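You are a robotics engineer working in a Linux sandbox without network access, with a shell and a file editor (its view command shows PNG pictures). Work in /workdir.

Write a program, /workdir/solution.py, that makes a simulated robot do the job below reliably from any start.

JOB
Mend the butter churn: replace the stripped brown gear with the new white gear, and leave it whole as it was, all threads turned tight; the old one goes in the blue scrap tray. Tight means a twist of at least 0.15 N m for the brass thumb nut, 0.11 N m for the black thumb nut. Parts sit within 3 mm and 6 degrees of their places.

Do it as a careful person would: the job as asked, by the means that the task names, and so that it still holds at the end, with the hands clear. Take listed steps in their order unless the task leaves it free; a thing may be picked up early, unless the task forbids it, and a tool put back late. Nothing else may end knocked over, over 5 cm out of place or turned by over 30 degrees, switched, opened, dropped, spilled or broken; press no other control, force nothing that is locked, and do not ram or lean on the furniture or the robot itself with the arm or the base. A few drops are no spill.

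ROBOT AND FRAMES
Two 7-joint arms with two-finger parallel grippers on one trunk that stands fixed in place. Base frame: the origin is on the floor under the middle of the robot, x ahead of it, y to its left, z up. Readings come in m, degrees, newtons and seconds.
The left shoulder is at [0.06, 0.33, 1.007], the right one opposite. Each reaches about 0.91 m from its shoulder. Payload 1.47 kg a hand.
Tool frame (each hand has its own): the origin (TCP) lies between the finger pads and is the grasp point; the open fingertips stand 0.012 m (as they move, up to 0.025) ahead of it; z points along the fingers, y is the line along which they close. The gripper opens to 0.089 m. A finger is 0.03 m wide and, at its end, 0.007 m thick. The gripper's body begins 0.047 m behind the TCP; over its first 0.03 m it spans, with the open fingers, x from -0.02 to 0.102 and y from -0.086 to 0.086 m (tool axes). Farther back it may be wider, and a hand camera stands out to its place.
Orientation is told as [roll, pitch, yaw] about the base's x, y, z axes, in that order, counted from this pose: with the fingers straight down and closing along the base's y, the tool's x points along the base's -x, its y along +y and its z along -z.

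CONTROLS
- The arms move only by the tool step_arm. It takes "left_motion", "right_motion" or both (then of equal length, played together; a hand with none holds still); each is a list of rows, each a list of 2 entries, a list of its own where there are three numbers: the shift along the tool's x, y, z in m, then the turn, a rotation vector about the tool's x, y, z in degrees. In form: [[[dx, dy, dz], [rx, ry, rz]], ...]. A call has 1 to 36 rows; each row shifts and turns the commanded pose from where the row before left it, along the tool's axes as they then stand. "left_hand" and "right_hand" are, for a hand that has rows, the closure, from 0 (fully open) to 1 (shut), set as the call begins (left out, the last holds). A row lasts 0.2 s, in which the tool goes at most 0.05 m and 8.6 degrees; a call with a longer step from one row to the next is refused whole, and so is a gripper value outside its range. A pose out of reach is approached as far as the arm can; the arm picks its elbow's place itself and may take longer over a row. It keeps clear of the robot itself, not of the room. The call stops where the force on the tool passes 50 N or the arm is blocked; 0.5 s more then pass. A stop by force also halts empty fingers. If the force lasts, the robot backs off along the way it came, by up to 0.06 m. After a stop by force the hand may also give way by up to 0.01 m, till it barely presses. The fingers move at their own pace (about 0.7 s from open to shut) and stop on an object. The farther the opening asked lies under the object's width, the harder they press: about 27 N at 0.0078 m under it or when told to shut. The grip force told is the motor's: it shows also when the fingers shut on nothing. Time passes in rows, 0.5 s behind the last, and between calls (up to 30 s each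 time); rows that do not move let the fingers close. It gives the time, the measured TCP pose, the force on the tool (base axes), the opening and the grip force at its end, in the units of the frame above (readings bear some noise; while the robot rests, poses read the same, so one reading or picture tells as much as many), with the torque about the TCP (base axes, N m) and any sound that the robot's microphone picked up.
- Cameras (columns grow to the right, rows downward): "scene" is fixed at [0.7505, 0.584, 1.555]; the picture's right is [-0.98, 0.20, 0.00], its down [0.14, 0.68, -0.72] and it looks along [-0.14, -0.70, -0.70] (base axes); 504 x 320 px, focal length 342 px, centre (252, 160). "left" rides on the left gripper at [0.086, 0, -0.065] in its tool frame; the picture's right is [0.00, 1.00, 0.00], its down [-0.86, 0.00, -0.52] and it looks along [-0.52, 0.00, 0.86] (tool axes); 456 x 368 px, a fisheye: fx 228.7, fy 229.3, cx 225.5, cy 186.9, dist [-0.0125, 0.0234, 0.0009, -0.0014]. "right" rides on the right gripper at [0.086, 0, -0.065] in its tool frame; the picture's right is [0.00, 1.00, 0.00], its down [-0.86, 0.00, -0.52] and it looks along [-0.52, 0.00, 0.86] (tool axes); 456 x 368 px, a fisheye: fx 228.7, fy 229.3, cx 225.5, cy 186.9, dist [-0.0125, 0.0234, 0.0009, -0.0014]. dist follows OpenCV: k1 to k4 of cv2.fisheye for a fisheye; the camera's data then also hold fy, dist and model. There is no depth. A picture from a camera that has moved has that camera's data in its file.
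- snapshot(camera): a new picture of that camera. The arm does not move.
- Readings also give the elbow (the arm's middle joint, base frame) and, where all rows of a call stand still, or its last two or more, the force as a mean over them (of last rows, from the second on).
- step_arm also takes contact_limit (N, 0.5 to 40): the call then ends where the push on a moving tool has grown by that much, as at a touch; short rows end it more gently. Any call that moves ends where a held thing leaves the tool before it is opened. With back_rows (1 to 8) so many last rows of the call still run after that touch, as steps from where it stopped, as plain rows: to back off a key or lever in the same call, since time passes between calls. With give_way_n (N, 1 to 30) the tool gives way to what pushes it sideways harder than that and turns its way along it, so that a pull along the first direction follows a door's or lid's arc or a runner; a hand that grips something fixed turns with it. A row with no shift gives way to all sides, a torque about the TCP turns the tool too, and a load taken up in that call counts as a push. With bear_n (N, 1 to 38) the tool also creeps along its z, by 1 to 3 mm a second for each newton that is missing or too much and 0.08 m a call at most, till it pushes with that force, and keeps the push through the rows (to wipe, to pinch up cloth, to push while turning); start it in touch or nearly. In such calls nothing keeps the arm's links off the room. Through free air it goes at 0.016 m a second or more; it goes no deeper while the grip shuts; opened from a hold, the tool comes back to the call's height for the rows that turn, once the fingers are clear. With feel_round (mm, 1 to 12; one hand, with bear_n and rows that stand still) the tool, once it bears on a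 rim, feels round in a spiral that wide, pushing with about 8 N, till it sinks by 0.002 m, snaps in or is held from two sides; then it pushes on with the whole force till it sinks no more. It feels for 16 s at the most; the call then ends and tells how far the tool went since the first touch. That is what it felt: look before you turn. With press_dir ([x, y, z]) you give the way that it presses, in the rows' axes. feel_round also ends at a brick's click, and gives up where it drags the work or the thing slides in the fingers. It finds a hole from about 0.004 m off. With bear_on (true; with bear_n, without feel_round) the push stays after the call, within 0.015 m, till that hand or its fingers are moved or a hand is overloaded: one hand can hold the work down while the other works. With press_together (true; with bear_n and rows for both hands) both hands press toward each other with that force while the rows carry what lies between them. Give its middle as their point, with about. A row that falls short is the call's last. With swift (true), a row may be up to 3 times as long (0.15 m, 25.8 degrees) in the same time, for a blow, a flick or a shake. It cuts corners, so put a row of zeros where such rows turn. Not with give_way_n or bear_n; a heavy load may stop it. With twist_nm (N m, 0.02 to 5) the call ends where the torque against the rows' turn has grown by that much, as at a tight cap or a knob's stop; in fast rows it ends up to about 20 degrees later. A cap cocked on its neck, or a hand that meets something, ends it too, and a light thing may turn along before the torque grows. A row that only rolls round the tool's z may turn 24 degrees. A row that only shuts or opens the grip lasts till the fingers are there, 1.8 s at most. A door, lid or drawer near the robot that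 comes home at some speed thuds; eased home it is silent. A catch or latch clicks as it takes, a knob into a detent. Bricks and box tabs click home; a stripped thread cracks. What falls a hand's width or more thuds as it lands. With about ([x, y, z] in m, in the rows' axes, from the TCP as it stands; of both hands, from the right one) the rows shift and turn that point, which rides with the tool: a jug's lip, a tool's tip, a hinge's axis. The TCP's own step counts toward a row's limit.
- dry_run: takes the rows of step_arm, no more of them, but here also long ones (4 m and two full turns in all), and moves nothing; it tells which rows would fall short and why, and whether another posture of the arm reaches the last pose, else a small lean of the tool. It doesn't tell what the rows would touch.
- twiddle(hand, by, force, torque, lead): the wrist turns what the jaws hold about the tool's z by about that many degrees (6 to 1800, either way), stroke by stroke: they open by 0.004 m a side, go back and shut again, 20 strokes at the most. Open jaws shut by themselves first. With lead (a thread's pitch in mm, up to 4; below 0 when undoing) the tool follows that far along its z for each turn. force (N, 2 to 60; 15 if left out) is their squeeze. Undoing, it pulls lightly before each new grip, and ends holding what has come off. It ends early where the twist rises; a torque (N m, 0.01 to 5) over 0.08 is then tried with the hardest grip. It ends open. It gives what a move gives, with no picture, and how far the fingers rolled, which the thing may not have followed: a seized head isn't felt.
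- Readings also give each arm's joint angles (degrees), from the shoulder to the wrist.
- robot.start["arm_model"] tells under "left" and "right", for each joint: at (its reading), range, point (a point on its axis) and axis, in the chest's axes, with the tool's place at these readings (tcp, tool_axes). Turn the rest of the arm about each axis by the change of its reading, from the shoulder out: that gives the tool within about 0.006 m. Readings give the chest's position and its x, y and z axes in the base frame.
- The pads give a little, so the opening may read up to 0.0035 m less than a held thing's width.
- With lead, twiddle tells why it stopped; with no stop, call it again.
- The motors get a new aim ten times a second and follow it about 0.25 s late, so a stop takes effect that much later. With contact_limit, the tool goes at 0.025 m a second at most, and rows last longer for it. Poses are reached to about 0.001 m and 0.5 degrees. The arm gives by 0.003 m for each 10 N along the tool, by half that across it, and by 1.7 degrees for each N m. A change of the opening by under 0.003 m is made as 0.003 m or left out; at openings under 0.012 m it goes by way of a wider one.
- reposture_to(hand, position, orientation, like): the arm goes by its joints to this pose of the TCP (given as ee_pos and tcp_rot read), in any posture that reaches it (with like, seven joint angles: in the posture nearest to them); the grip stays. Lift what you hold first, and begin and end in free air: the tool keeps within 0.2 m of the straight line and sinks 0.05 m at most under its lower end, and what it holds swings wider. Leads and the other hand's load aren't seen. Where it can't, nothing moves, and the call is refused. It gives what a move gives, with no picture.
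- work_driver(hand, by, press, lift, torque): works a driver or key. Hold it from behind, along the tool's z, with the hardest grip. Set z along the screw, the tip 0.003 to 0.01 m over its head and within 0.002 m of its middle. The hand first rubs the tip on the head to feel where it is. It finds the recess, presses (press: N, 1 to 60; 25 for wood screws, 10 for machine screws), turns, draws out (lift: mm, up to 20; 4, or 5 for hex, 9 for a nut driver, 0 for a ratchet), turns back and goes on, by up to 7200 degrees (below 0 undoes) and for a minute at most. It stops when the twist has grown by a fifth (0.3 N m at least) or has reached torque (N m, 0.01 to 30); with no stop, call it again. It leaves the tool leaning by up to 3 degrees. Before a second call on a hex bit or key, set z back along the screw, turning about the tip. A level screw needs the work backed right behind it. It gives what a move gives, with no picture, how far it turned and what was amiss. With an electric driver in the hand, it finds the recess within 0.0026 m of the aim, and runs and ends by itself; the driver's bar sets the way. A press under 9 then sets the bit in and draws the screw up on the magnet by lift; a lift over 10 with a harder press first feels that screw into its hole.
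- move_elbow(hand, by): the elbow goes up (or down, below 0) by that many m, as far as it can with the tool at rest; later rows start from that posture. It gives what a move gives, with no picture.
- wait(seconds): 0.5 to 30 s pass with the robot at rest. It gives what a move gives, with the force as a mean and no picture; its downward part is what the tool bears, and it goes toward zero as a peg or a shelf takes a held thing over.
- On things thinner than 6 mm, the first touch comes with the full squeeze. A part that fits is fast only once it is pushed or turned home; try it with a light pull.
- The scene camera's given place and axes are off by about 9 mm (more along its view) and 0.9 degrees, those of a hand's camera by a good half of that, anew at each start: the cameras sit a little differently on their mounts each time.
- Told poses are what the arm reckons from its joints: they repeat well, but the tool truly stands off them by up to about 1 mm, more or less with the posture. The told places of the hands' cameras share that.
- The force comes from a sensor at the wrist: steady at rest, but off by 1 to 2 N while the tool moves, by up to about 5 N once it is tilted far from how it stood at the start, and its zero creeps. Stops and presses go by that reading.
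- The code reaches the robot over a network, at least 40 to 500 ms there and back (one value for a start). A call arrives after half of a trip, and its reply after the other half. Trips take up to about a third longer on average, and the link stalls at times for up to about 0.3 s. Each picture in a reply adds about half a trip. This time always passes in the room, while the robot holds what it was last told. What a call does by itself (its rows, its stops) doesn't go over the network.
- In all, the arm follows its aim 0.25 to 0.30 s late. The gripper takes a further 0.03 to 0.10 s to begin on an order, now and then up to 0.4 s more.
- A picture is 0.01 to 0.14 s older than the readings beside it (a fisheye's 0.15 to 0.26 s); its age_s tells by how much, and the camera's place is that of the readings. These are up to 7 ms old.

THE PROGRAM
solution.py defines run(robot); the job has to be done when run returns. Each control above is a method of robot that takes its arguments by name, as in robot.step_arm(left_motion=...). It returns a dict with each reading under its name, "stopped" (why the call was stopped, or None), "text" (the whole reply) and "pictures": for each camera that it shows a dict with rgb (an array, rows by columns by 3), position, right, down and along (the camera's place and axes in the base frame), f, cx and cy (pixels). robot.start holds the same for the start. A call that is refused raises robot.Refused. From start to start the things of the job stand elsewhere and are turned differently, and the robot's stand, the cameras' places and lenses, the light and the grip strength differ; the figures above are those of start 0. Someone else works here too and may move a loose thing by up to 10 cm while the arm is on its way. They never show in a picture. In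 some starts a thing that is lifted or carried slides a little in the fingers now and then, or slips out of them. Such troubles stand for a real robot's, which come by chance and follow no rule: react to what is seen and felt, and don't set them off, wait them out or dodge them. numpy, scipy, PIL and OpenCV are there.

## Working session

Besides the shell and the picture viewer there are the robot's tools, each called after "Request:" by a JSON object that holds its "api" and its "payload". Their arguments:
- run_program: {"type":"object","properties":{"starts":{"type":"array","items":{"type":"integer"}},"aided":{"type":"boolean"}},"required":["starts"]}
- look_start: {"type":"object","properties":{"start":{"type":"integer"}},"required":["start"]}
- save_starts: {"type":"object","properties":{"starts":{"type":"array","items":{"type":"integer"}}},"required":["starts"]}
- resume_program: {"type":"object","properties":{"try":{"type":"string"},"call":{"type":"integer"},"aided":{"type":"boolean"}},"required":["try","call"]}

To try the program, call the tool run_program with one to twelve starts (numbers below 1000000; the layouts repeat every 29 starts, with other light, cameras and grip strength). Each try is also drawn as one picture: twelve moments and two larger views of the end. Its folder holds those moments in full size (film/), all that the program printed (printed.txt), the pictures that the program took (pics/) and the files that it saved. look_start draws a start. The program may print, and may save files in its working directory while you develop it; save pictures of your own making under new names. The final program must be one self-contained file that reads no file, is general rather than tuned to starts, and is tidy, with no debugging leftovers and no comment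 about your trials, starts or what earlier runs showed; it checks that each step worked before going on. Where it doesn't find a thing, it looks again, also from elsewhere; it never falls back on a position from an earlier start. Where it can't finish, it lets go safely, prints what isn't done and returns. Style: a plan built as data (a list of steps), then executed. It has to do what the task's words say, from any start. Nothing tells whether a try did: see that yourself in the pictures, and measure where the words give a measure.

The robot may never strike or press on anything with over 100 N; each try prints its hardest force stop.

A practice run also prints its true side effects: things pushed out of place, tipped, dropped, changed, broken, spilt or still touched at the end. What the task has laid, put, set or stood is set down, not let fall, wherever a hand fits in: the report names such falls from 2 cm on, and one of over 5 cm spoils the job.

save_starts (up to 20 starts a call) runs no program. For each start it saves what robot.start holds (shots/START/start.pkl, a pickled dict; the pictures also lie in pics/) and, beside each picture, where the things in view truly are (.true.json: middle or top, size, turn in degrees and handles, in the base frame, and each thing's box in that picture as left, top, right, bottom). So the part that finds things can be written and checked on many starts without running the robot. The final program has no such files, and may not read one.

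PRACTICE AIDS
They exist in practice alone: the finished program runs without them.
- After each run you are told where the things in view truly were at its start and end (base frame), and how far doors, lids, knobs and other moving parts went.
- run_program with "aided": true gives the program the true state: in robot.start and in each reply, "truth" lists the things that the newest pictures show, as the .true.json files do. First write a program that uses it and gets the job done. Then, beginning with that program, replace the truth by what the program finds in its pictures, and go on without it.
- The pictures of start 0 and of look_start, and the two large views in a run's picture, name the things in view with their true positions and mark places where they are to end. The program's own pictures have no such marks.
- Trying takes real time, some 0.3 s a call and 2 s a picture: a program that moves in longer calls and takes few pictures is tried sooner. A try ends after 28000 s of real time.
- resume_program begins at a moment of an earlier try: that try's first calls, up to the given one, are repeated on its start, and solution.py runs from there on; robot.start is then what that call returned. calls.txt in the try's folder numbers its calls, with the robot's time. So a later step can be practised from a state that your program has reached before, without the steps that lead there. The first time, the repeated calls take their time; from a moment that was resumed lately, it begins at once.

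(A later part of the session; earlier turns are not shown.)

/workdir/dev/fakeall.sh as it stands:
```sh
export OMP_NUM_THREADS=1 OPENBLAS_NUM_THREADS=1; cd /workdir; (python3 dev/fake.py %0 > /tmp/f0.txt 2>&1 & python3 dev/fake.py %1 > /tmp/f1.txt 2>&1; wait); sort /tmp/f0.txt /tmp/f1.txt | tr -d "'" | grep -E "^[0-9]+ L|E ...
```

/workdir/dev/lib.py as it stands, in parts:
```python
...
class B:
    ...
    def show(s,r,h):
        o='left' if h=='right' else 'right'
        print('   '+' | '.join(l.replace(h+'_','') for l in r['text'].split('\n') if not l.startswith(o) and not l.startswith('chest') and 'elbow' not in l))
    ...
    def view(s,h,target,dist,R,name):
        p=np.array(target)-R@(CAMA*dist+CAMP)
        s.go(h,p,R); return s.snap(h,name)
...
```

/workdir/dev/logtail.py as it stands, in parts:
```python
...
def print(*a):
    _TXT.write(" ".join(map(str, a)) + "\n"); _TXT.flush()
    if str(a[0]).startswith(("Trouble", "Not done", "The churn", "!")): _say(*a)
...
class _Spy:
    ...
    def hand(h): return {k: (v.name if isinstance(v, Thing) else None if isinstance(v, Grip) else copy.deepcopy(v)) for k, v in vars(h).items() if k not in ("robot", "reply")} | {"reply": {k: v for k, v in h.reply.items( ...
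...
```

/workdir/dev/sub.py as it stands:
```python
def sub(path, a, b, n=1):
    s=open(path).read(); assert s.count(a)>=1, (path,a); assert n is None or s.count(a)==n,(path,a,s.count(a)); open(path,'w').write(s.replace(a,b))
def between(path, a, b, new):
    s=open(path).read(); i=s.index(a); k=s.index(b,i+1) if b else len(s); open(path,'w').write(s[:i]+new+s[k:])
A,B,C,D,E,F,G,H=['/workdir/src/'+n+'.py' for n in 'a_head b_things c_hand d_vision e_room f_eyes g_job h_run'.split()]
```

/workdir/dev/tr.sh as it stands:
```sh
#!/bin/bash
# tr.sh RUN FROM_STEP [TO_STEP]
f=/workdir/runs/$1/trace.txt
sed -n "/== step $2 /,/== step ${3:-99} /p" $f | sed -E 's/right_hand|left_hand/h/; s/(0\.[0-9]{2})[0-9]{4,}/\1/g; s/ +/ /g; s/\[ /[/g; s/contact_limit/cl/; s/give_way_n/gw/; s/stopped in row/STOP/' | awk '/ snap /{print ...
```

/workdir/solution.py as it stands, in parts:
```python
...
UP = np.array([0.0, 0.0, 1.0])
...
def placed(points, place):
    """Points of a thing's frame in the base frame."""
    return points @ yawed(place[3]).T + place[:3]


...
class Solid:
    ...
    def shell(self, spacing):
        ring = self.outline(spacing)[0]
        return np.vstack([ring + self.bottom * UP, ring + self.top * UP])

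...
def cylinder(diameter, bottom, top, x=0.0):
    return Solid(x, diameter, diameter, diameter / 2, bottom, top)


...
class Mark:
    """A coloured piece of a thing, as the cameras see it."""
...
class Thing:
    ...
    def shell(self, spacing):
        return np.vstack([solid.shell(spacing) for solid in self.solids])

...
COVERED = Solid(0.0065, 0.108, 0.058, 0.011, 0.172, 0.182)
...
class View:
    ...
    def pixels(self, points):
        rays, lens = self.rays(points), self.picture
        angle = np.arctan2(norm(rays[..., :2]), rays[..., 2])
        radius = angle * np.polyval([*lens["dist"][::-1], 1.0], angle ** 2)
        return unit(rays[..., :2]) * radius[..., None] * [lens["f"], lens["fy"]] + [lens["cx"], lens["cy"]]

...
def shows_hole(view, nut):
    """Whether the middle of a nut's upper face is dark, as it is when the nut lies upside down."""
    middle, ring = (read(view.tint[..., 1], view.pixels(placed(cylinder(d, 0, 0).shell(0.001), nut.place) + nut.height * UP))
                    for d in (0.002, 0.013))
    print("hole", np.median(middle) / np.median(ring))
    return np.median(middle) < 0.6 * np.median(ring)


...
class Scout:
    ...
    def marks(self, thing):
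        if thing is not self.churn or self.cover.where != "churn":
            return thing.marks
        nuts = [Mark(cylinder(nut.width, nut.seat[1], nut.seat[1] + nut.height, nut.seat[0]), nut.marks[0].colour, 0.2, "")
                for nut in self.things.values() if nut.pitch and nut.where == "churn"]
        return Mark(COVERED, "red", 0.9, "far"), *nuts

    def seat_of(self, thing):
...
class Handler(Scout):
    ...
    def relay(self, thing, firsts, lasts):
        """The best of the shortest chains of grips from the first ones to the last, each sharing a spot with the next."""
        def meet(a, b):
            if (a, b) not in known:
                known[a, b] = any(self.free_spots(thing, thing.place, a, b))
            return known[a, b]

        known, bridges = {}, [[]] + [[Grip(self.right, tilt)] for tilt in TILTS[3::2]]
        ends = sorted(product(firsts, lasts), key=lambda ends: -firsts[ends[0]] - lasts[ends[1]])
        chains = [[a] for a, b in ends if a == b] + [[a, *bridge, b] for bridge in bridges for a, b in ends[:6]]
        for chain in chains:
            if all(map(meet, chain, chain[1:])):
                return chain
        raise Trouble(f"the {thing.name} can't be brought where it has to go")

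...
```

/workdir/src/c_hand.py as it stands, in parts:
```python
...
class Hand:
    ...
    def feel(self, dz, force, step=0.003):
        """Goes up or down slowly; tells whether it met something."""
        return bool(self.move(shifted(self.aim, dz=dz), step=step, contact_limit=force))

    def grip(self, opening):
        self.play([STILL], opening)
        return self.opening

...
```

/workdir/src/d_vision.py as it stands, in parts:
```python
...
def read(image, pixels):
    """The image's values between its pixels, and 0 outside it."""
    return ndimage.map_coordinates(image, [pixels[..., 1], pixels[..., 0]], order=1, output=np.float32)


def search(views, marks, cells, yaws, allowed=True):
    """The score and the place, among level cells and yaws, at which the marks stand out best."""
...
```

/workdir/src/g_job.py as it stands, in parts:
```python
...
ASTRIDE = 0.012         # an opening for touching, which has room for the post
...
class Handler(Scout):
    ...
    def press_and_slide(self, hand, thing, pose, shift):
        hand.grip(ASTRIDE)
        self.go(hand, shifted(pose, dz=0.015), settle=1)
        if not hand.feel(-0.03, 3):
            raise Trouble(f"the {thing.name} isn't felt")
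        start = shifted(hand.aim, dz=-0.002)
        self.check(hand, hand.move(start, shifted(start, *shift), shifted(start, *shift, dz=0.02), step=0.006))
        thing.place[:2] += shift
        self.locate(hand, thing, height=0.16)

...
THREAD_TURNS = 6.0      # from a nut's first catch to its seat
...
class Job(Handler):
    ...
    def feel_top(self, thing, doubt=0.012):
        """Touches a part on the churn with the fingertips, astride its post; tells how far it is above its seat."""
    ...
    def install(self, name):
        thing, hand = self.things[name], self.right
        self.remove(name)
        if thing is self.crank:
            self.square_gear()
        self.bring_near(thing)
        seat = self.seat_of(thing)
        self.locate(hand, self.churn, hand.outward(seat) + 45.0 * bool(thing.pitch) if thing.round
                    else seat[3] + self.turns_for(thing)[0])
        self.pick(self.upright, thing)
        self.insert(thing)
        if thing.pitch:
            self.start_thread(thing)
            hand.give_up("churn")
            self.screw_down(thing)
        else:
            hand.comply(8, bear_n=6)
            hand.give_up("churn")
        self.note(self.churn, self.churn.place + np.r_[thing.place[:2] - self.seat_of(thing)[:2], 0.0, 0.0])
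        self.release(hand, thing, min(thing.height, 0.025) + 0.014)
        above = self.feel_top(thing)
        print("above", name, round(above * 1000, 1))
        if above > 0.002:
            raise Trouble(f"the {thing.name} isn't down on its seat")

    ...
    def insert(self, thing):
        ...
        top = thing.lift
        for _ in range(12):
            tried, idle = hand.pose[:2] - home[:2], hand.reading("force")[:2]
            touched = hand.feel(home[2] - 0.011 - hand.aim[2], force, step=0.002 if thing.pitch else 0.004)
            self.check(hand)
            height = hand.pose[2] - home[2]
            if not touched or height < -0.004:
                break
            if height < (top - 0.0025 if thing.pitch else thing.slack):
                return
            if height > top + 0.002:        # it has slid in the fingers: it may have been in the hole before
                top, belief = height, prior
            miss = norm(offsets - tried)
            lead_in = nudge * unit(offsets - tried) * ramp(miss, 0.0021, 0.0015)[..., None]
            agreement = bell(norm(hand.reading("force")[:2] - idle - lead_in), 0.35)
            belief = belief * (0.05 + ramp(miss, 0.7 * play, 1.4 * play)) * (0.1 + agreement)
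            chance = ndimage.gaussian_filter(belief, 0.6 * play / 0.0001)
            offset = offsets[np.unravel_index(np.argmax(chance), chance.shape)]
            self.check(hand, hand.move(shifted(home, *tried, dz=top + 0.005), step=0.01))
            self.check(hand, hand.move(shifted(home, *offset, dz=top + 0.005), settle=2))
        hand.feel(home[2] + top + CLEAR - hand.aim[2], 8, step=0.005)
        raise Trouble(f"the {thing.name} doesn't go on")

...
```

View /workdir/runs/053_start146/film.png

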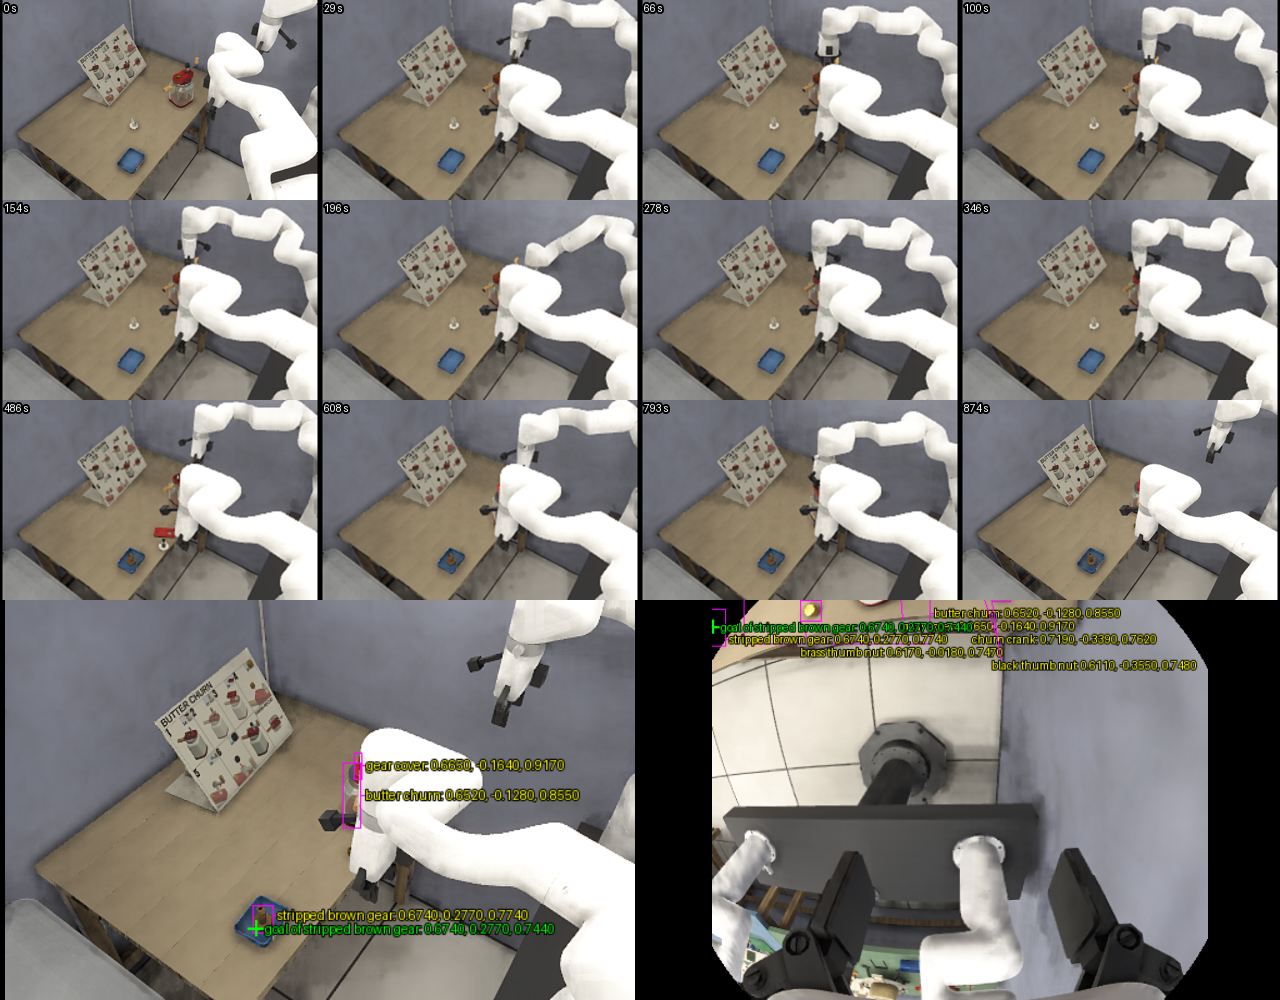

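```bash
cd /workdir && python3 - <<'E'
exec(open('dev/sub.py').read())
sub(G,'''        hand.grip(ASTRIDE)
        touched = hand.feel(-2 * doubt, 2.5, step=0.0015)
''','''        touched = hand.grip(ASTRIDE) < ASTRIDE + 0.004 and hand.feel(-2 * doubt, 2.5, step=0.0015)
''')
E
W=190 bash dev/tr.sh 052_start150 13 13 | head -90
```

```text
== step 13 install ('black nut',)
 elbow 0.171
#386 t859 r locate>go>move 5r {} p[0.6248 -0.2766 1.0425] r[0.3 0.1 -126.6] F[0.8 -0.7 -0.3] T[0.1 0.12 -0.04] w0.0124 j3 10.2 
#387 snap 35 attempt>install>locate>snap [buttec [0.687 -0.192 0.855] -125 0] [whiteg [0.65 -0.245 0.93] -124 1] [gearc [0.665 -0.224 0.917] -125 0] [churnc [0.631 -0.271 0.963] -124 4] [thu
 search 0.67 [0.6681 -0.2181 0.741 235.9259]
 fit 0.92 [0.668 -0.2173 0.741 235.9594] 
 note churn [0.668 -0.2173 0.741 235.9594]
 elbow 0.152
#388 t863 r locate>go>move 14r {} p[0.5555 -0.3889 0.8434] r[-0.1 0. 170. ] F[0.7 -0.7 -0.1] T[0.1 0.09 -0.03] w0.0124 j3 1.9 
#389 snap 36 install>pick>locate>snap [buttec [0.687 -0.192 0.855] -125 0] [whiteg [0.65 -0.245 0.93] -124 1] [gearc [0.665 -0.224 0.917] -125 0] [churnc [0.631 -0.271 0.963] -124 4] [thumbn
 search 0.96 [0.6386 -0.3995 0.741 0. ]
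 fit 0.87 [0.6388 -0.3997 0.741 0. ] 
 note black nut [0.6388 -0.3997 0.741 0. ]
 elbow 0.142
#390 t865 r come_down>go>move 6r {'h': 0.42} p[0.6388 -0.4001 0.7996] r[-0.1 0. 170. ] F[0.3 -0.8 -0.2] T[0.12 0.04 -0.03] w0.0515 j3 1.5 
#391 t867 r pick>come_down>move 8r {'cl': 5} p[0.6387 -0.3999 0.7693] r[-0.1 0. 170. ] F[0.6 -0.8 0.1] T[0.13 0.09 -0.04] w0.0515 j3 1.4 
#392 t868 r pick>seize>grip 1r {'h': 1.0} p[0.6387 -0.3999 0.7694] r[-0.1 0. 170. ] F[0.6 -0.8 0. ] T[0.12 0.09 -0.04] w0.0244 j3 1.4 
#393 t870 r pick>centre>grip 1r {'h': 0.58} p[0.6387 -0.3999 0.7693] r[-0.1 0. 170. ] F[0.6 -0.8 -0.1] T[0.13 0.08 -0.04] w0.0368 j3 1.4 
#394 t871 r pick>centre>roll 4r {} p[0.6392 -0.3994 0.7698] r[0.1 -0.1 79.4] F[0.3 -1. 0.4] T[0.16 0.03 -0.03] w0.0368 j3 -16.6 
#395 t872 r centre>seize>grip 1r {'h': 1.0} p[0.6389 -0.3999 0.7697] r[0.1 -0.1 80. ] F[0.6 -1.1 -0.3] T[0.17 0.09 -0.03] w0.0248 j3 -16.5 
#396 t873 r install>pick>move 3r {} p[0.6385 -0.3995 0.7943] r[0.1 -0.1 79.9] F[0.5 -0.9 -0.5] T[0.14 0.08 -0.03] w0.0248 j3 -17.3 
 elbow 0.151
#397 t881 r insert>go>move 32r {} p[0.6473 -0.2861 1.0228] r[0.1 0. -88.7] F[0.5 -1. -0.2] T[0.14 0.07 -0.03] w0.0248 j3 8.4 
#398 t884 r insert>go>move 12r {} p[0.6502 -0.244 1.0165] r[0.2 0. -16.7] F[0.3 -1.1 -0.2] T[0.17 0.04 -0.05] w0.0248 j3 19.7 
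#399 t887 r insert>feel>move 19r {'cl': 3} p[0.6504 -0.2437 0.9984] r[0.2 0.1 -16.7] F[0.4 -0.7 -0.3] T[0.1 0.09 -0.04] w0.0248 j3 19.7 STOP 12 (right hand): the force on the tool changed by as mu
#400 t888 r install>insert>move 1r {} p[0.6504 -0.2436 1.0042] r[0.2 0. -16.7] F[0.5 -1.1 -0.4] T[0.16 0.08 -0.04] w0.0248 j3 19.7 
#401 t889 r install>insert>move 3r {} p[0.6511 -0.2428 1.0046] r[0.2 0. -16.7] F[0.5 -1. -0.4] T[0.15 0.07 -0.03] w0.0248 j3 19.7 
#402 t890 r insert>feel>move 13r {'cl': 3} p[0.651 -0.2429 0.9973] r[0.2 0.2 -16.8] F[1.8 -1.4 -2.9] T[0.16 0.07 -0.04] w0.0244 j3 19.7 STOP 6 (right hand): the force on the tool changed by as muc
#403 t891 r install>insert>move 1r {} p[0.6511 -0.2423 1.0061] r[0.2 0. -16.7] F[0.5 -0.8 -0.5] T[0.12 0.06 -0.03] w0.0244 j3 19.8 
#404 t892 r install>insert>move 3r {} p[0.6521 -0.2431 1.0058] r[0.2 0. -16.7] F[0.6 -0.8 -0.3] T[0.11 0.08 -0.04] w0.0244 j3 19.7 
#405 t894 r insert>feel>move 13r {'cl': 3} p[0.6514 -0.2433 0.9973] r[0.1 0.2 -16.7] F[-1.7 -1.6 -2.6] T[0.14 0.14 -0.05] w0.0248 j3 19.7 STOP 6 (right hand): the force on the tool changed by as muc
#406 t895 r install>insert>move 1r {} p[0.652 -0.2428 1.0066] r[0. -0.3 -16.7] F[0.6 -1.2 -0.3] T[0.18 0.08 -0.03] w0.0248 j3 19.7 
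#407 t896 r install>insert>move 3r {} p[0.6504 -0.2418 1.007 ] r[0. -0.3 -16.7] F[0.7 -1.1 -0.4] T[0.15 0.09 -0.05] w0.0248 j3 19.8 
#408 t898 r insert>feel>move 13r {'cl': 3} p[0.6502 -0.2421 0.9973] r[0. -0.2 -16.8] F[1.1 -1. 0.4] T[0.16 0.09 -0.06] w0.0248 j3 19.7 STOP 6 (right hand): the force on the tool changed by as muc
#409 t899 r install>insert>move 1r {} p[0.6506 -0.2408 1.0047] r[0. 0. -16.7] F[0.6 -0.9 -1.7] T[0.15 0.1 -0.04] w0.0248 j3 19.8 
#410 t900 r install>insert>move 3r {} p[0.6517 -0.2437 1.0047] r[0. 0. -16.7] F[0.6 -1.2 -0.3] T[0.16 0.08 -0.04] w0.0248 j3 19.7 
#411 t902 r insert>feel>move 13r {'cl': 3} p[0.6526 -0.2436 1.0002] r[0. 0. -16.7] F[0.5 -0.9 0.1] T[0.12 0.11 -0.04] w0.0248 j3 19.7 STOP 5 (right hand): the force on the tool changed by as muc
#412 t902 r install>insert>move 1r {} p[0.6515 -0.2429 1.004 ] r[-0.1 0. -16.7] F[0.4 -0.9 -0.4] T[0.14 0.06 -0.04] w0.0248 j3 19.8 
#413 t904 r install>insert>move 3r {} p[0.6516 -0.2418 1.0047] r[0. 0. -16.7] F[0.4 -1. -0.4] T[0.15 0.07 -0.04] w0.0248 j3 19.8 
#414 t905 r insert>feel>move 13r {'cl': 3} p[0.6521 -0.2413 1.0003] r[0. 0. -16.7] F[0.6 -1.2 0.2] T[0.18 0.11 -0.04] w0.0248 j3 19.8 STOP 5 (right hand): the force on the tool changed by as muc
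#415 t906 r install>insert>move 1r {} p[0.652 -0.2414 1.0045] r[0. 0. -16.7] F[0.6 -1. -0.4] T[0.15 0.09 -0.04] w0.0248 j3 19.8 
#416 t907 r install>insert>move 3r {} p[0.6485 -0.2431 1.0044] r[0. 0. -16.7] F[0.7 -0.9 -0.1] T[0.13 0.1 -0.03] w0.0248 j3 19.9 
#417 t909 r insert>feel>move 13r {'cl': 3} p[0.649 -0.2432 0.9975] r[0.2 -0.1 -16.8] F[0.5 -1.2 0. ] T[0.27 0. -0.05] w0.0248 j3 19.9 STOP 5 (right hand): the force on the tool changed by as muc
#418 t910 r install>insert>move 1r {} p[0.6497 -0.2431 1.0097] r[-0.1 -0.4 -16.8] F[0. -1.4 1.3] T[0.21 0.01 -0.04] w0.0248 j3 19.9 
#419 t911 r install>insert>move 3r {} p[0.6474 -0.2445 1.0003] r[-0.1 0.4 -16.3] F[0.6 -1. -0.4] T[0.15 0.1 -0.03] w0.0248 j3 19.9 
#420 t912 r insert>feel>move 11r {'cl': 3} p[0.6476 -0.2443 0.9979] r[-0.1 0.4 -16.3] F[1. -0.6 0.4] T[0.12 0.08 -0.04] w0.0248 j3 19.9 STOP 3 (right hand): the force on the tool changed by as muc
#421 t913 r install>insert>move 1r {} p[0.6476 -0.245 1.0082] r[0.2 -0.4 -16.8] F[0.7 -0.7 1.5] T[0.09 0.13 -0.03] w0.0248 j3 19.9 
#422 t914 r install>insert>move 3r {} p[0.6477 -0.2442 1.0007] r[-0.2 0.5 -16.8] F[0.7 -0.9 -0.4] T[0.14 0.1 -0.03] w0.0248 j3 19.9 
#423 t915 r insert>feel>move 11r {'cl': 3} p[0.6479 -0.2438 0.998 ] r[-0.3 0.6 -16.8] F[1.3 -0.9 0.2] T[0.12 0.14 -0.02] w0.0248 j3 19.9 STOP 4 (right hand): the force on the tool changed by as muc
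#424 t916 r install>insert>move 1r {} p[0.6482 -0.244 1.01 ] r[0.2 -0.6 -16.3] F[-0.1 -0.7 2.2] T[0.11 -0.01 -0.02] w0.0248 j3 20.1 
#425 t917 r install>insert>move 3r {} p[0.6484 -0.2444 0.9994] r[-0.3 0.5 -16.8] F[0.2 -1. -0.1] T[0.15 0.13 -0.04] w0.0248 j3 19.9 
#426 t918 r insert>feel>move 10r {'cl': 3} p[0.6479 -0.2448 0.998 ] r[-0.2 0.5 -16.7] F[-0.4 -1.3 -0.2] T[0.13 0.08 -0.02] w0.0248 j3 19.9 STOP 3 (right hand): the force on the tool changed by as muc
#427 t919 r install>insert>move 1r {} p[0.6492 -0.243 1.01 ] r[0.3 -0.7 -16.2] F[0.4 -0.8 1.8] T[0.11 0.07 -0.04] w0.0248 j3 20.1 
#428 t920 r install>insert>move 3r {} p[0.6495 -0.2464 1.0006] r[-0.2 0.7 -16.7] F[-0.9 0.4 2. ] T[0.16 0.15 -0.03] w0.0248 j3 19.9 
#429 t922 r insert>feel>move 11r {'cl': 3} p[0.6495 -0.2464 1.0005] r[-0.2 0.6 -16.7] F[0.4 -0.1 0.3] T[0.16 0.12 -0.04] w0.0248 j3 19.9 STOP 3 (right hand): the force on the tool changed by as muc
#430 t922 r install>insert>move 1r {} p[0.6502 -0.2472 1.0041] r[0. 0. -16.7] F[0.5 -1.2 -0.6] T[0.19 0.07 -0.02] w0.0248 j3 19.9 
#431 t924 r install>insert>move 3r {} p[0.651 -0.2477 1.0046] r[0. 0. -16.7] F[0.5 -1. -0.4] T[0.15 0.06 -0.04] w0.0248 j3 19.9 
#432 t925 r insert>feel>move 13r {'cl': 3} p[0.6513 -0.2474 1.0009] r[0. 0. -16.7] F[0.8 -1.2 0.6] T[0.18 0.12 -0.03] w0.0248 j3 19.9 STOP 5 (right hand): the force on the tool changed by as muc
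#433 t926 r install>insert>move 1r {} p[0.652 -0.248 1.0049] r[0. 0. -16.7] F[0.9 -0.8 -0.4] T[0.13 0.11 -0.03] w0.0248 j3 19.9 
#434 t927 r install>insert>move 3r {} p[0.6524 -0.246 1.0048] r[0.1 0. -16.7] F[0.7 -0.9 -0.4] T[0.13 0.09 -0.03] w0.0248 j3 19.9 
#435 t928 r insert>feel>move 3r {'cl': 8} p[0.6523 -0.2464 1.016 ] r[0.1 0. -16.7] F[0.8 -1.1 -0.2] T[0.17 0.12 -0.04] w0.0248 j3 20.0 
Trouble at 'screw on the black nut': the black nut doesn't go on
== step 13 install ('black nut',)
```

```bash
cd /workdir && sed -n 400,425p runs/052_start150/calls.txt | cut -c1-260; grep -h -o "stopped in row.*" runs/05*/printed.txt | sort | uniq -c | head -5; cat dev/tr.sh
```

```text
400 887.5 s step_arm
401 888.7 s step_arm
402 890.5 s step_arm
403 891.3 s step_arm
404 892.5 s step_arm
405 894.3 s step_arm
406 895.1 s step_arm
407 896.3 s step_arm
408 898.1 s step_arm
409 899.0 s step_arm
410 900.2 s step_arm
411 901.7 s step_arm
412 902.5 s step_arm
413 903.7 s step_arm
414 905.3 s step_arm
415 906.1 s step_arm
416 907.3 s step_arm
417 908.8 s step_arm
418 909.6 s step_arm
419 910.8 s step_arm
420 912.1 s step_arm
421 912.9 s step_arm
422 914.1 s step_arm
423 915.4 s step_arm
424 916.2 s step_arm
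425 917.4 s step_arm
#!/bin/bash
# tr.sh RUN FROM_STEP [TO_STEP]
f=/workdir/runs/$1/trace.txt
sed -n "/== step $2 /,/== step ${3:-99} /p" $f | sed -E 's/right_hand|left_hand/h/; s/(0\.[0-9]{2})[0-9]{4,}/\1/g; s/ +/ /g; s/\[ /[/g; s/contact_limit/cl/; s/give_way_n/gw/; s/stopped in row/STOP/' | awk '/ snap /{print substr($0,1,'${W:-60}'); next} {print substr($0,1,210)}'
```

```bash
cd /workdir && cat > /tmp/ins.py <<'E'
import glob,re,numpy as np
rows=[]
for f in sorted(glob.glob('runs/04[0-9]_start*/trace.txt')+glob.glob('runs/05*_start*/trace.txt')):
    step=None;cnt={}
    for l in open(f):
        if l.startswith('== step'): step=l.split("(")[-1].strip(",)'\n")
        if 'insert>feel>move' in l: cnt[step]=cnt.get(step,0)+1
    if cnt: rows.append((f[5:-10],cnt))
for k in ('white gear','cover','brass nut','crank','black nut'):
    print(k,[c.get(k) for _,c in rows if c.get(k)])
E
python3 /tmp/ins.py; W=190 bash dev/tr.sh 052_start150 13 13 | sed -n 90,125p
```

```text
white gear [1, 1, 1, 1, 1, 1, 1, 1, 1, 1, 1, 1, 1, 1, 1, 1, 1, 1, 1, 1]
cover [1, 1, 1, 1, 1, 1, 1, 1, 1, 1, 1, 1, 1, 1, 1, 1, 1, 1, 1]
brass nut [1, 2, 1, 2, 2, 1, 3, 1, 1, 5, 2, 1, 2, 2, 1, 2, 9, 2, 3]
crank [1, 1, 1, 1, 1, 1, 1, 1, 2, 1, 2, 3, 7, 4, 2, 2, 1, 2, 3]
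black nut [1, 1, 1, 1, 1, 1, 1, 1, 2, 1, 14, 1, 2, 1, 1, 2, 1, 2]
```

```bash
cd /workdir && W=190 bash dev/tr.sh 052_start150 13 15 | sed -n 55,100p; grep -n "row's line" -r runs/0[01]*/printed.txt | head -3 | cut -c1-900; grep -h "snap 35" runs/052_start150/trace.txt
```

```text
#429 t922 r insert>feel>move 11r {'cl': 3} p[0.6495 -0.2464 1.0005] r[-0.2 0.6 -16.7] F[0.4 -0.1 0.3] T[0.16 0.12 -0.04] w0.0248 j3 19.9 STOP 3 (right hand): the force on the tool changed by as muc
#430 t922 r install>insert>move 1r {} p[0.6502 -0.2472 1.0041] r[0. 0. -16.7] F[0.5 -1.2 -0.6] T[0.19 0.07 -0.02] w0.0248 j3 19.9 
#431 t924 r install>insert>move 3r {} p[0.651 -0.2477 1.0046] r[0. 0. -16.7] F[0.5 -1. -0.4] T[0.15 0.06 -0.04] w0.0248 j3 19.9 
#432 t925 r insert>feel>move 13r {'cl': 3} p[0.6513 -0.2474 1.0009] r[0. 0. -16.7] F[0.8 -1.2 0.6] T[0.18 0.12 -0.03] w0.0248 j3 19.9 STOP 5 (right hand): the force on the tool changed by as muc
#433 t926 r install>insert>move 1r {} p[0.652 -0.248 1.0049] r[0. 0. -16.7] F[0.9 -0.8 -0.4] T[0.13 0.11 -0.03] w0.0248 j3 19.9 
#434 t927 r install>insert>move 3r {} p[0.6524 -0.246 1.0048] r[0.1 0. -16.7] F[0.7 -0.9 -0.4] T[0.13 0.09 -0.03] w0.0248 j3 19.9 
#435 t928 r insert>feel>move 3r {'cl': 8} p[0.6523 -0.2464 1.016 ] r[0.1 0. -16.7] F[0.8 -1.1 -0.2] T[0.17 0.12 -0.04] w0.0248 j3 20.0 
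Trouble at 'screw on the black nut': the black nut doesn't go on
== step 13 install ('black nut',)
 elbow 0.145
#436 t936 r put>go>move 30r {} p[0.6398 -0.4011 0.7975] r[0. 0. 170.1] F[0.7 -0.8 -0.4] T[0.11 0.11 -0.04] w0.0248 j3 -5.5 
#437 t939 r put>feel>move 10r {'cl': 3} p[0.6405 -0.4007 0.769 ] r[0.1 -0.1 170.2] F[0.7 -1.1 0.1] T[0.16 0.1 -0.04] w0.0248 j3 -5.2 STOP 10 (right hand): the force on the tool changed by as mu
#438 t940 r put>release>grip 1r {'h': 0.42} p[0.6404 -0.4007 0.7689] r[0.1 -0.1 170.2] F[0.7 -0.9 0. ] T[0.13 0.1 -0.05] w0.0515 j3 -5.2 
#439 t941 r put>release>move 1r {} p[0.6394 -0.4002 0.7996] r[0.1 -0.1 170.2] F[0.8 -1.2 -0.3] T[0.18 0.11 -0.02] w0.0515 j3 -5.5 
 elbow 0.146
#440 t945 r locate>go>move 16r {} p[0.625 -0.2757 1.0425] r[0. 0.1 -126.7] F[0.6 -1. -0.2] T[0.15 0.09 -0.03] w0.0515 j3 2.4 
#441 snap 37 attempt>install>locate>snap [buttec [0.686 -0.193 0.855] -127 0] [whiteg [0.648 -0.245 0.93] -127 1] [gearc [0.662 -0.224 0.917] -126 0] [churnc [0.629 -0.271 0.963] -127 4] [th
 search 0.69 [0.666 -0.2173 0.741 235.9594]
 fit 0.92 [0.6659 -0.2177 0.741 234.7245] 
 note churn [0.6659 -0.2177 0.741 234.7245]
 elbow 0.155
#442 t948 r locate>go>move 12r {} p[0.5542 -0.3906 0.8441] r[0.2 0. 170. ] F[0.7 -1.1 -0.1] T[0.16 0.1 -0.04] w0.0515 j3 -6.5 
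#443 snap 38 install>pick>locate>snap [buttec [0.686 -0.193 0.855] -127 0] [whiteg [0.648 -0.245 0.93] -127 1] [gearc [0.662 -0.224 0.917] -126 0] [churnc [0.629 -0.271 0.963] -127 4] [thumb
 search 0.94 [0.6405 -0.4007 0.741 0. ]
 fit 0.78 [0.6399 -0.4002 0.741 0. ] 
 note black nut [0.6399 -0.4002 0.741 0. ]
 elbow 0.147
#444 t950 r come_down>go>move 6r {'h': 0.42} p[0.6402 -0.4 0.7999] r[0.1 0. 170. ] F[1. -0.9 -0.4] T[0.14 0.15 -0.04] w0.0515 j3 -5.5 
#445 t952 r pick>come_down>move 8r {'cl': 5} p[0.64 -0.4003 0.7689] r[0.1 0.1 170. ] F[0.5 -1.1 -0.3] T[0.16 0.07 -0.04] w0.0515 j3 -5.2 
#446 t954 r pick>seize>grip 1r {'h': 1.0} p[0.6398 -0.4003 0.7688] r[0.1 0. 170. ] F[0.6 -1. -0.3] T[0.15 0.08 -0.04] w0.0248 j3 -5.2 
#447 t955 r pick>centre>grip 1r {'h': 0.58} p[0.6398 -0.4004 0.7688] r[0.1 0. 170. ] F[0.7 -1. -0.3] T[0.15 0.09 -0.04] w0.0375 j3 -5.2 
#448 t956 r pick>centre>roll 4r {} p[0.6401 -0.4006 0.7693] r[0.2 0.1 79.8] F[0.5 -0.5 -0.1] T[0.1 0.07 -0.04] w0.0375 j3 -22.6 
#449 t957 r centre>seize>grip 1r {'h': 1.0} p[0.64 -0.401 0.769] r[0.2 0.1 79.8] F[0.8 -1.1 0.8] T[0.14 0.11 -0.03] w0.0248 j3 -22.6 
#450 t958 r install>pick>move 3r {} p[0.6395 -0.4005 0.7943] r[0.2 0.1 79.8] F[0.5 -1. -0.5] T[0.16 0.08 -0.04] w0.0248 j3 -23.6 
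 elbow 0.138
#451 t966 r insert>go>move 32r {} p[0.646 -0.2873 1.0222] r[0.1 0. -88.5] F[0.7 -1.2 -0.5] T[0.19 0.1 -0.04] w0.0248 j3 2.8 
#452 t969 r insert>go>move 12r {} p[0.6476 -0.2445 1.0154] r[0.1 -0.1 -16.8] F[1. -1.2 -0.4] T[0.18 0.14 -0.03] w0.0248 j3 10.9 
#453 t972 r insert>feel>move 19r {'cl': 3} p[0.6476 -0.2447 0.9963] r[0.2 -0.1 -16.9] F[0.2 -2.3 -0.6] T[0.22 0.11 -0.04] w0.0248 j3 11.0 STOP 12 (right hand): the force on the tool changed by as mu
#454 t981 r install>start_thread>roll 36r {'gw': 1, 'bear_n': 4, 'twist_nm': 0.08} p[0.6477 -0.2451 0.9951] r[0.2 0.2 33.2] F[0.5 -1. 4.1] T[0.15 0.06 -0.03] w0.0248 j3 -30.3 
#455 t983 r on_thread>feel>move 15r {'cl': 3.5} p[0.6476 -0.2451 0.9951] r[0.2 0.2 33.1] F[1.5 -1. 0.5] T[0.17 0.1 -0.05] w0.0248 j3 -30.3 STOP 7 (right hand): the force on the tool changed by as muc
#456 t984 r start_thread>on_thread>move 1r {} p[0.6476 -0.2451 0.9951] r[0.2 0.1 33.1] F[1.4 -1. -0.1] T[0.17 0.09 -0.05] w0.0248 j3 -30.3 
#457 t985 r screw_down>regrip>grip 1r {'h': 0.58} p[0.647 -0.2458 0.9951] r[0.2 0.1 33.2] F[1. -1.3 -0.3] T[0.19 0.16 -0.04] w0.0368 j3 -30.3 
#458 t986 r screw_down>regrip>move 1r {} p[0.647 -0.2456 0.9962] r[0.2 0.1 33.1] F[0.9 -1.2 -0.5] T[0.18 0.12 -0.05] w0.0368 j3 -30.3 
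#459 t989 r screw_down>regrip>roll 14r {} p[0.6472 -0.2452 0.9965] r[-0.2 0.7 -16.8] F[1.1 -1.2 -0.4] T[0.19 0.16 -0.05] w0.0368 j3 16.6 
#460 t990 r screw_down>regrip>move 3r {} p[0.648 -0.2443 0.9962] r[-0.3 0.2 -16.8] F[0.9 -1.4 -0.5] T[0.2 0.14 -0.06] w0.0368 j3 16.6 
#461 t992 r regrip>seize>comply 6r {'gw': 1, 'h': 1.0} p[0.6479 -0.2448 0.9962] r[-0.3 0.2 -16.9] F[0.5 -1.4 -0.5] T[0.19 0.08 -0.06] w0.0248 j3 16.5 
runs/004_start0/printed.txt:10:   time: 16.4 | ee_pos: [0.63, -0.4203, 0.7526] | tcp_rot: [-0.2, 0.1, 74.1] | force: [0.1, 0.1, 0.4] | ft_torque: [-0.04, 0.01, 0.01] | gripper_width: 0.0888 | grip_force: 0.0 | joint angles: [-8.6, 37.2, -0.4, 102.3, 0.2, 40.3, 96.8] | right joints allow a turn about the tool's z of: [110.0, -310.0] | stopped in row 15 (right hand): the force on the tool changed by as much as was asked; the commanded pose now lies on the row's line, as far along as the tool got
runs/004_start0/printed.txt:18:   time: 23.4 | ee_pos: [0.6303, -0.4204, 0.7612] | tcp_rot: [-0.1, 0.1, 74.2] | force: [-0.3, 0.3, 0.5] | ft_torque: [-0.04, 0.02, 0.01] | gripper_width: 0.06 | grip_force: 0.4 | joint angles: [-8.4, 36.3, -0.7, 102.1, 0.4, 41.6, 96.6] | right joints allow a turn about the tool's z of: [110.0, -310.0] | stopped in row 10 (right hand): the force on the tool changed by as much as was asked; the commanded pose now lies on the row's line, as far along as the tool got
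runs/004_start0/printed.txt:26:   time: 29.9 | ee_pos: [0.6296, -0.4197, 0.7643] | tcp_rot: [-0.1, 0.1, 73.7] | force: [0.0, 0.3, 0.8] | ft_torque: [-0.01, 0.05, 0.01] | gripper_width: 0.0361 | grip_force: 0.1 | joint angles: [-8.0, 35.7, -1.0, 102.3, 0.7, 41.9, 97.0] | right joints allow a turn about the tool's z of: [110.0, -310.0] | stopped in row 7 (right hand): the force on the tool changed by as much as was asked; the commanded pose now lies on the row's line, as far along as the tool got
#387 snap 35 attempt>install>locate>snap [buttec [0.687 -0.192 0.855] -125 0] [whiteg [0.65 -0.245 0.93] -124 1] [gearc [0.665 -0.224 0.917] -125 0] [churnc [0.631 -0.271 0.963] -124 4] [thumbn [0.687 -0.194 0.929] 61 0] [thumbn [0.639 -0.4 0.748] 69 0] [browng [0.74 0.188 0.774] -20 0]
```

```bash
cd /workdir && cat > /tmp/ins.py <<'E'
import glob,re,numpy as np,sys
pat=sys.argv[1:] or ['runs/03[0-9]_start*','runs/04[0-9]_start*','runs/05*_start*']
def P(l): return np.array(re.search(r' p\[([^\]]*)\]',l).group(1).split(),float)
out={'brass nut':[],'black nut':[],'crank':[]}
for f in sorted(sum((glob.glob(p+'/trace.txt') for p in pat),[])):
    step=None;cur=None
    for l in open(f):
        if l.startswith('== step'): step=l.split("(")[-1].strip(",)'\n"); cur=None
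        if step not in out: continue
        if 'pick>move' in l: pass
        if 'centre>seize' in l or 'pick>seize' in l: zg=P(l)[2]
        if re.search(r'note churn',l): zc=float(l.split('[')[1].split()[2])
        if 'insert>go>move' in l: cur=[f[5:-10]]; hov=P(l)[2]
        if 'insert>feel>move' in l and cur is not None and 'stopped' in l:
            seat={'brass nut':0.182,'black nut':0.221,'crank':0.202}[step]
            if len(cur)==1: out[step].append(cur)
            cur.append(round(1000*(P(l)[2]-zg-seat),1))
        if 'start_thread>roll' in l and cur: cur.append('T%.1f'%(1000*(P(l)[2]-zg-seat)))
for k,v in out.items():
    print(k); print(' | '.join(' '.join(map(str,c[1:])) for c in v))
E
python3 /tmp/ins.py
```

```text
brass nut
7.3 7.4 4.6 T3.5 | 9.1 8.5 8.7 9.0 8.9 8.9 8.3 7.8 9.0 8.9 6.8 8.9 7.3 8.1 8.7 8.6 | 8.8 8.1 7.7 8.9 7.7 8.8 8.9 8.6 8.8 7.7 8.8 4.7 T4.3 | 9.4 10.2 10.2 9.9 5.8 T5.0 | 7.5 7.7 8.9 8.8 7.5 4.6 T3.8 | 9.0 7.9 8.9 8.9 7.9 8.6 5.3 T4.1 | 7.7 8.9 8.8 8.9 4.5 T3.9 | 6.7 4.7 T3.8 | 7.8 7.3 4.9 T3.9 | 7.2 4.7 T3.7 | 4.7 T4.1 | 4.8 T3.6 | 4.8 T4.1 | 4.9 T4.0 | 4.8 T3.9 | 7.0 4.5 T4.0 | 4.9 T4.1 | 7.4 4.8 T4.0 | 7.6 5.0 T3.9 | 8.4 5.1 T3.9 | 8.8 7.4 4.8 T3.7 | 8.9 4.8 T3.7 | 5.3 T3.8 | 4.7 T4.2 | 8.0 4.9 T3.7 | 4.7 T3.9 | 6.8 5.0 T4.0 | 6.6 4.8 T4.0 | 4.8 T3.5 | 6.8 9.0 5.4 T4.0 | 4.9 T4.3 | 4.6 T3.9 | 9.2 9.4 9.2 9.3 5.2 T3.9 | 8.8 4.7 T3.3 | 4.8 T4.1 | 7.0 4.5 T4.0 | 8.0 5.2 T4.3 | 4.6 T4.0 | 7.3 4.7 T3.6 | 9.5 8.8 9.2 8.9 9.0 8.7 9.1 8.9 4.8 T4.1 | 7.8 4.7 T4.0 | 8.9 9.0 6.4 T4.1
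black nut
6.7 7.1 5.8 T3.1 T4.2 T3.1 | 6.1 T5.1 | 6.0 T4.8 | 5.8 T4.8 T8.1 T5.2 | 5.5 T4.7 | 5.9 T5.0 | 8.7 6.1 T5.0 T6.6 T4.8 T6.9 T4.8 | 8.5 8.2 6.1 T4.9 T6.1 T4.9 T5.8 T4.7 | 8.7 8.8 8.7 8.7 8.6 5.7 T4.9 | 5.9 T5.0 T5.8 T5.1 | 5.9 T4.9 | 6.3 T5.2 | 8.4 6.1 T4.8 | 9.2 8.1 9.7 6.4 T5.4 T8.3 T5.1 T8.1 T5.2 | 6.0 T4.9 | 6.0 T4.7 T6.1 T4.9 T6.6 T4.5 T8.5 | 5.9 T4.5 | 8.9 9.1 6.0 T4.5 | 6.2 T5.7 | 6.2 T5.2 | 5.3 T4.1 | 6.0 T4.8 | 6.0 T4.9 | 5.6 T4.6 | 6.0 T5.1 | -1.0 T-1.9 | 8.2 5.9 T5.0 | 5.9 T4.6 | 7.7 6.6 6.6 6.6 9.5 9.6 6.8 7.2 7.3 7.3 9.8 10.2 | 6.3 T5.1 | 5.9 T4.8 | 7.3 6.0 T5.0 | 6.0 T5.4 | 6.1 T5.1 | 8.9 6.0 T5.2 | 6.1 T5.3 | 7.4 6.0 T5.0
crank
16.8 17.7 17.8 | 17.6 17.6 | 17.5 17.7 17.8 | 17.9 | 17.8 | 17.4 17.3 | 18.7 18.6 5.3 | 18.0 17.7 17.1 17.9 | 16.1 17.6 17.6 16.1 | 16.7 17.0 17.6 | 18.1 16.9 16.2 18.0 17.8 | 17.8 17.7 | 16.6 17.7 | 16.8 | 17.5 | 17.9 | 17.8 17.6 | -0.0 | 0.0 | 0.1 | 0.0 | 0.0 | 0.0 | 10.9 | 16.3 -0.0 | -0.3 | -0.2 | -0.1 | 17.7 18.1 0.0 | 17.5 0.2 | -0.0 | 17.6 18.0 18.1 17.9 0.1 | -0.3 | 0.1 | -0.5 | -0.2 | 0.1 | 0.3 | -0.0 | -0.2 | 17.2 0.0 | 0.1 | 16.7 -0.3 | 16.7 17.5 0.3 | 18.0 17.6 17.6 16.8 18.3 18.3 4.8 | 17.6 17.5 17.3 -0.6 | 16.7 -0.1 | 16.4 -0.1 | 0.1 | 17.6 -0.2 | 16.9 18.1 0.1
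```

```bash
cd /workdir && python3 - <<'E'
exec(open('dev/sub.py').read())
import re
sub(G,'''            if height < (top - 0.0025 if thing.pitch else thing.slack):
''','''            if height < (top - thing.lift + THREAD_TURNS * thing.pitch + 0.0015 if thing.pitch else thing.slack):
''')
sub(G,'''dz=top + 0.005), step=0.01))''','''dz=top + 0.005), step=0.01, settle=1))''')
for p in (C,D,F,G):
    s=open(p).read()
    s=re.sub(r'^ +print\(.*\n','',s,flags=re.M)
    open(p,'w').write(s)
sub(G,'''        above = self.feel_top(thing)
        if above > 0.002:''','''        if self.feel_top(thing) > 0.002:''')
s=open('dev/logtail.py').read()
s+='''def _telling(cls, name, show=lambda a, r: r):
    f = getattr(cls, name)
    def _g(self, *a, **k):
        r = f(self, *a, **k); print("  ", name, show(a, r)); return r
    _g.__name__ = name
    setattr(cls, name, _g)
_telling(Job, "feel_top", lambda a, r: (a[0].name, round(1000 * r, 1)))
_telling(Job, "tighten", lambda a, r: (a[0].name, "idle", a[1], r))
_telling(Hand, "set_elbow", lambda a, r: round(r, 3))
_telling(Scout, "in_place")
_telling(Scout, "lie_of")
'''
open('dev/logtail.py','w').write(s)
E
grep -n "print(" src/*.py; awk 'length>120 {print FILENAME": "FNR": "length}' src/*.py; bash dev/fakeall.sh 2>&1 | tail -32
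```

```text
src/h_run.py:32:        print(f"Trouble at '{title}': {trouble}")
src/h_run.py:42:            print("Not done:", "; ".join(title for title, *_ in PLAN[number:]))
src/h_run.py:44:    print("The churn is mended.")
src/d_vision.py: 187: 125
src/f_eyes.py: 49: 123
src/g_job.py: 121: 122
30 L1 ok [Er44>22, Er-1>10, brown:l0/22, white:l16/30, Er34>17] rows 1022 least 0.018 11s
31 L2 ok [brown:r8/30, white:r45/24, Er53>30, Er30>6] rows 939 least 0.027 7s
32 L3 ok [brown:l16/30, white:r8/13] rows 1082 least 0.014 9s
33 L4 ok [Er39>20, brown:l0/30, white:r31/30, Er43>32, Er21>0] rows 1045 least 0.006 10s
34 L5 ok [brown:l16/30, white:r31/29] rows 1010 least 0.028 8s
35 L6 ok [Er19>-1, brown:l45/30, El-1>-20, white:l0/30, Er-6>7] rows 1128 least 0.017 10s
36 L7 ok [Er51>33, Er33>16, brown:l0/30, churn[ 0.  0. 30.], white:r45/18, churn[ -0.0001  -0.     -30.    ]] rows 1158 least 0.021 9s
37 L8 ok [Er46>23, Er9>25, brown:l8/30, white:l8/30, Er32>16, Er-5>8] rows 1102 least 0.020 9s
38 L9 ok [Er42>26, Er26>11, brown:l8/30, white:l16/30] rows 1007 least 0.025 9s
39 L10 ok [Er46>23, brown:l16/30, white:l0/30, Er22>7, Er7>-9, Er-12>4] rows 1019 least 0.014 9s
40 L11 ok [Er37>22, Er22>8, brown:l0/29] rows 1037 least 0.024 10s
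41 L12 ok [brown:l16/30, white:r8/30, Er36>12, Er12>-12] rows 1078 least 0.017 9s
42 L13 ok [brown:l31/30] rows 995 least 0.097 8s
43 L14 ok [Er28>6, Er6>-16] rows 777 least 0.015 6s
44 L15 ok [Er53>40, Er40>27, brown:l0/30, white:l0/30] rows 1035 least 0.019 12s
45 L16 ok [] rows 852 least 0.074 9s
46 L17 ok [Er50>32, Er32>15, brown:l16/30, churn[-0.04 -0.05  0.  ], white:r45+/19, churn[0.0399 0.05   0.    ]] rows 1164 least 0.016 12s
47 L18 ok [Er41>26, Er26>11, brown:l0/30] rows 1036 least 0.017 10s
48 L19 ok [Er37>23, Er23>9, brown:l0/30, white:l24/30] rows 1062 least 0.029 10s
49 L20 ok [Er46>30, Er30>13, Er-3>8, brown:l24/18, white:l24/30, white:r0/9, Er11>-5, Er-12>1, Er1>14] rows 1056 least 0.007 17s
50 L21 ok [Er47>24, brown:r24/30] rows 916 least 0.023 6s
51 L22 ok [brown:l0/30] rows 931 least 0.020 8s
52 L23 ok [brown:l0/30, white:l31/30, Er41>21] rows 1081 least 0.009 10s
53 L24 ok [Er36>22, Er22>8, Er6>23, brown:l0/30, white:l31/30, Er13>-3] rows 1028 least 0.014 12s
54 L25 ok [brown:l38/30, white:r16/30, Er68>46, Er46>24] rows 1020 least 0.016 11s
55 L26 ok [Er40>20, Er20>-0, brown:l8/30, white:r16/30] rows 1041 least 0.015 10s
56 L27 ok [Er39>24, Er24>9, brown:r16/30] rows 903 least 0.028 9s
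57 L28 ok [brown:r24/30, white:r24/30] rows 923 least 0.038 10s
58 L0 ok [brown:r8/30, white:l38/30, Er29>12, Er12>-5] rows 1007 least 0.029 11s
```

```bash
cd /workdir && python3 - <<'E'
exec(open('dev/sub.py').read())
sub(D,'''    middle, ring = (read(view.tint[..., 1], view.pixels(placed(cylinder(d, 0, 0).shell(0.001), nut.place) + nut.height * UP))
                    for d in (0.002, 0.013))
    return np.median(middle) < 0.6 * np.median(ring)''','''    def brightness(diameter):
        ring = placed(cylinder(diameter, nut.height, nut.height).shell(0.001), nut.place)
        return np.median(read(view.tint[..., 1], view.pixels(ring)))

    return brightness(0.002) < 0.6 * brightness(0.013)''')
sub(F,'''        nuts = [Mark(cylinder(nut.width, nut.seat[1], nut.seat[1] + nut.height, nut.seat[0]), nut.marks[0].colour, 0.2, "")
                for nut in self.things.values() if nut.pitch and nut.where == "churn"]
        return Mark(COVERED, "red", 0.9, "far"), *nuts
''','''        marks = [Mark(COVERED, "red", 0.9, "far")]
        for nut in (nut for nut in self.things.values() if nut.pitch and nut.where == "churn"):
            x, z = nut.seat
            marks.append(Mark(cylinder(nut.width, z, z + nut.height, x), nut.marks[0].colour, 0.2, ""))
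        return marks
''')
sub(G,'''"""The best of the shortest chains of grips from the first ones to the last, each sharing a spot with the next."""''','''"""The best short chain of grips from the first ones to the last, each sharing a spot with the next."""''')
E
python3 dev/build.py src/*.py dev/logtail.py; cat dev/build.py; python3 -c "import ast;ast.parse(open('solution.py').read())"
```

```text
1769 lines
import sys,glob
parts=sys.argv[1:]
src=''.join(open(f).read().rstrip('\n')+'\n\n\n' for f in parts).rstrip('\n')+'\n'
open('/workdir/solution.py','w').write(src)
compile(src,'solution.py','exec'); print(len(src.splitlines()),'lines')
```

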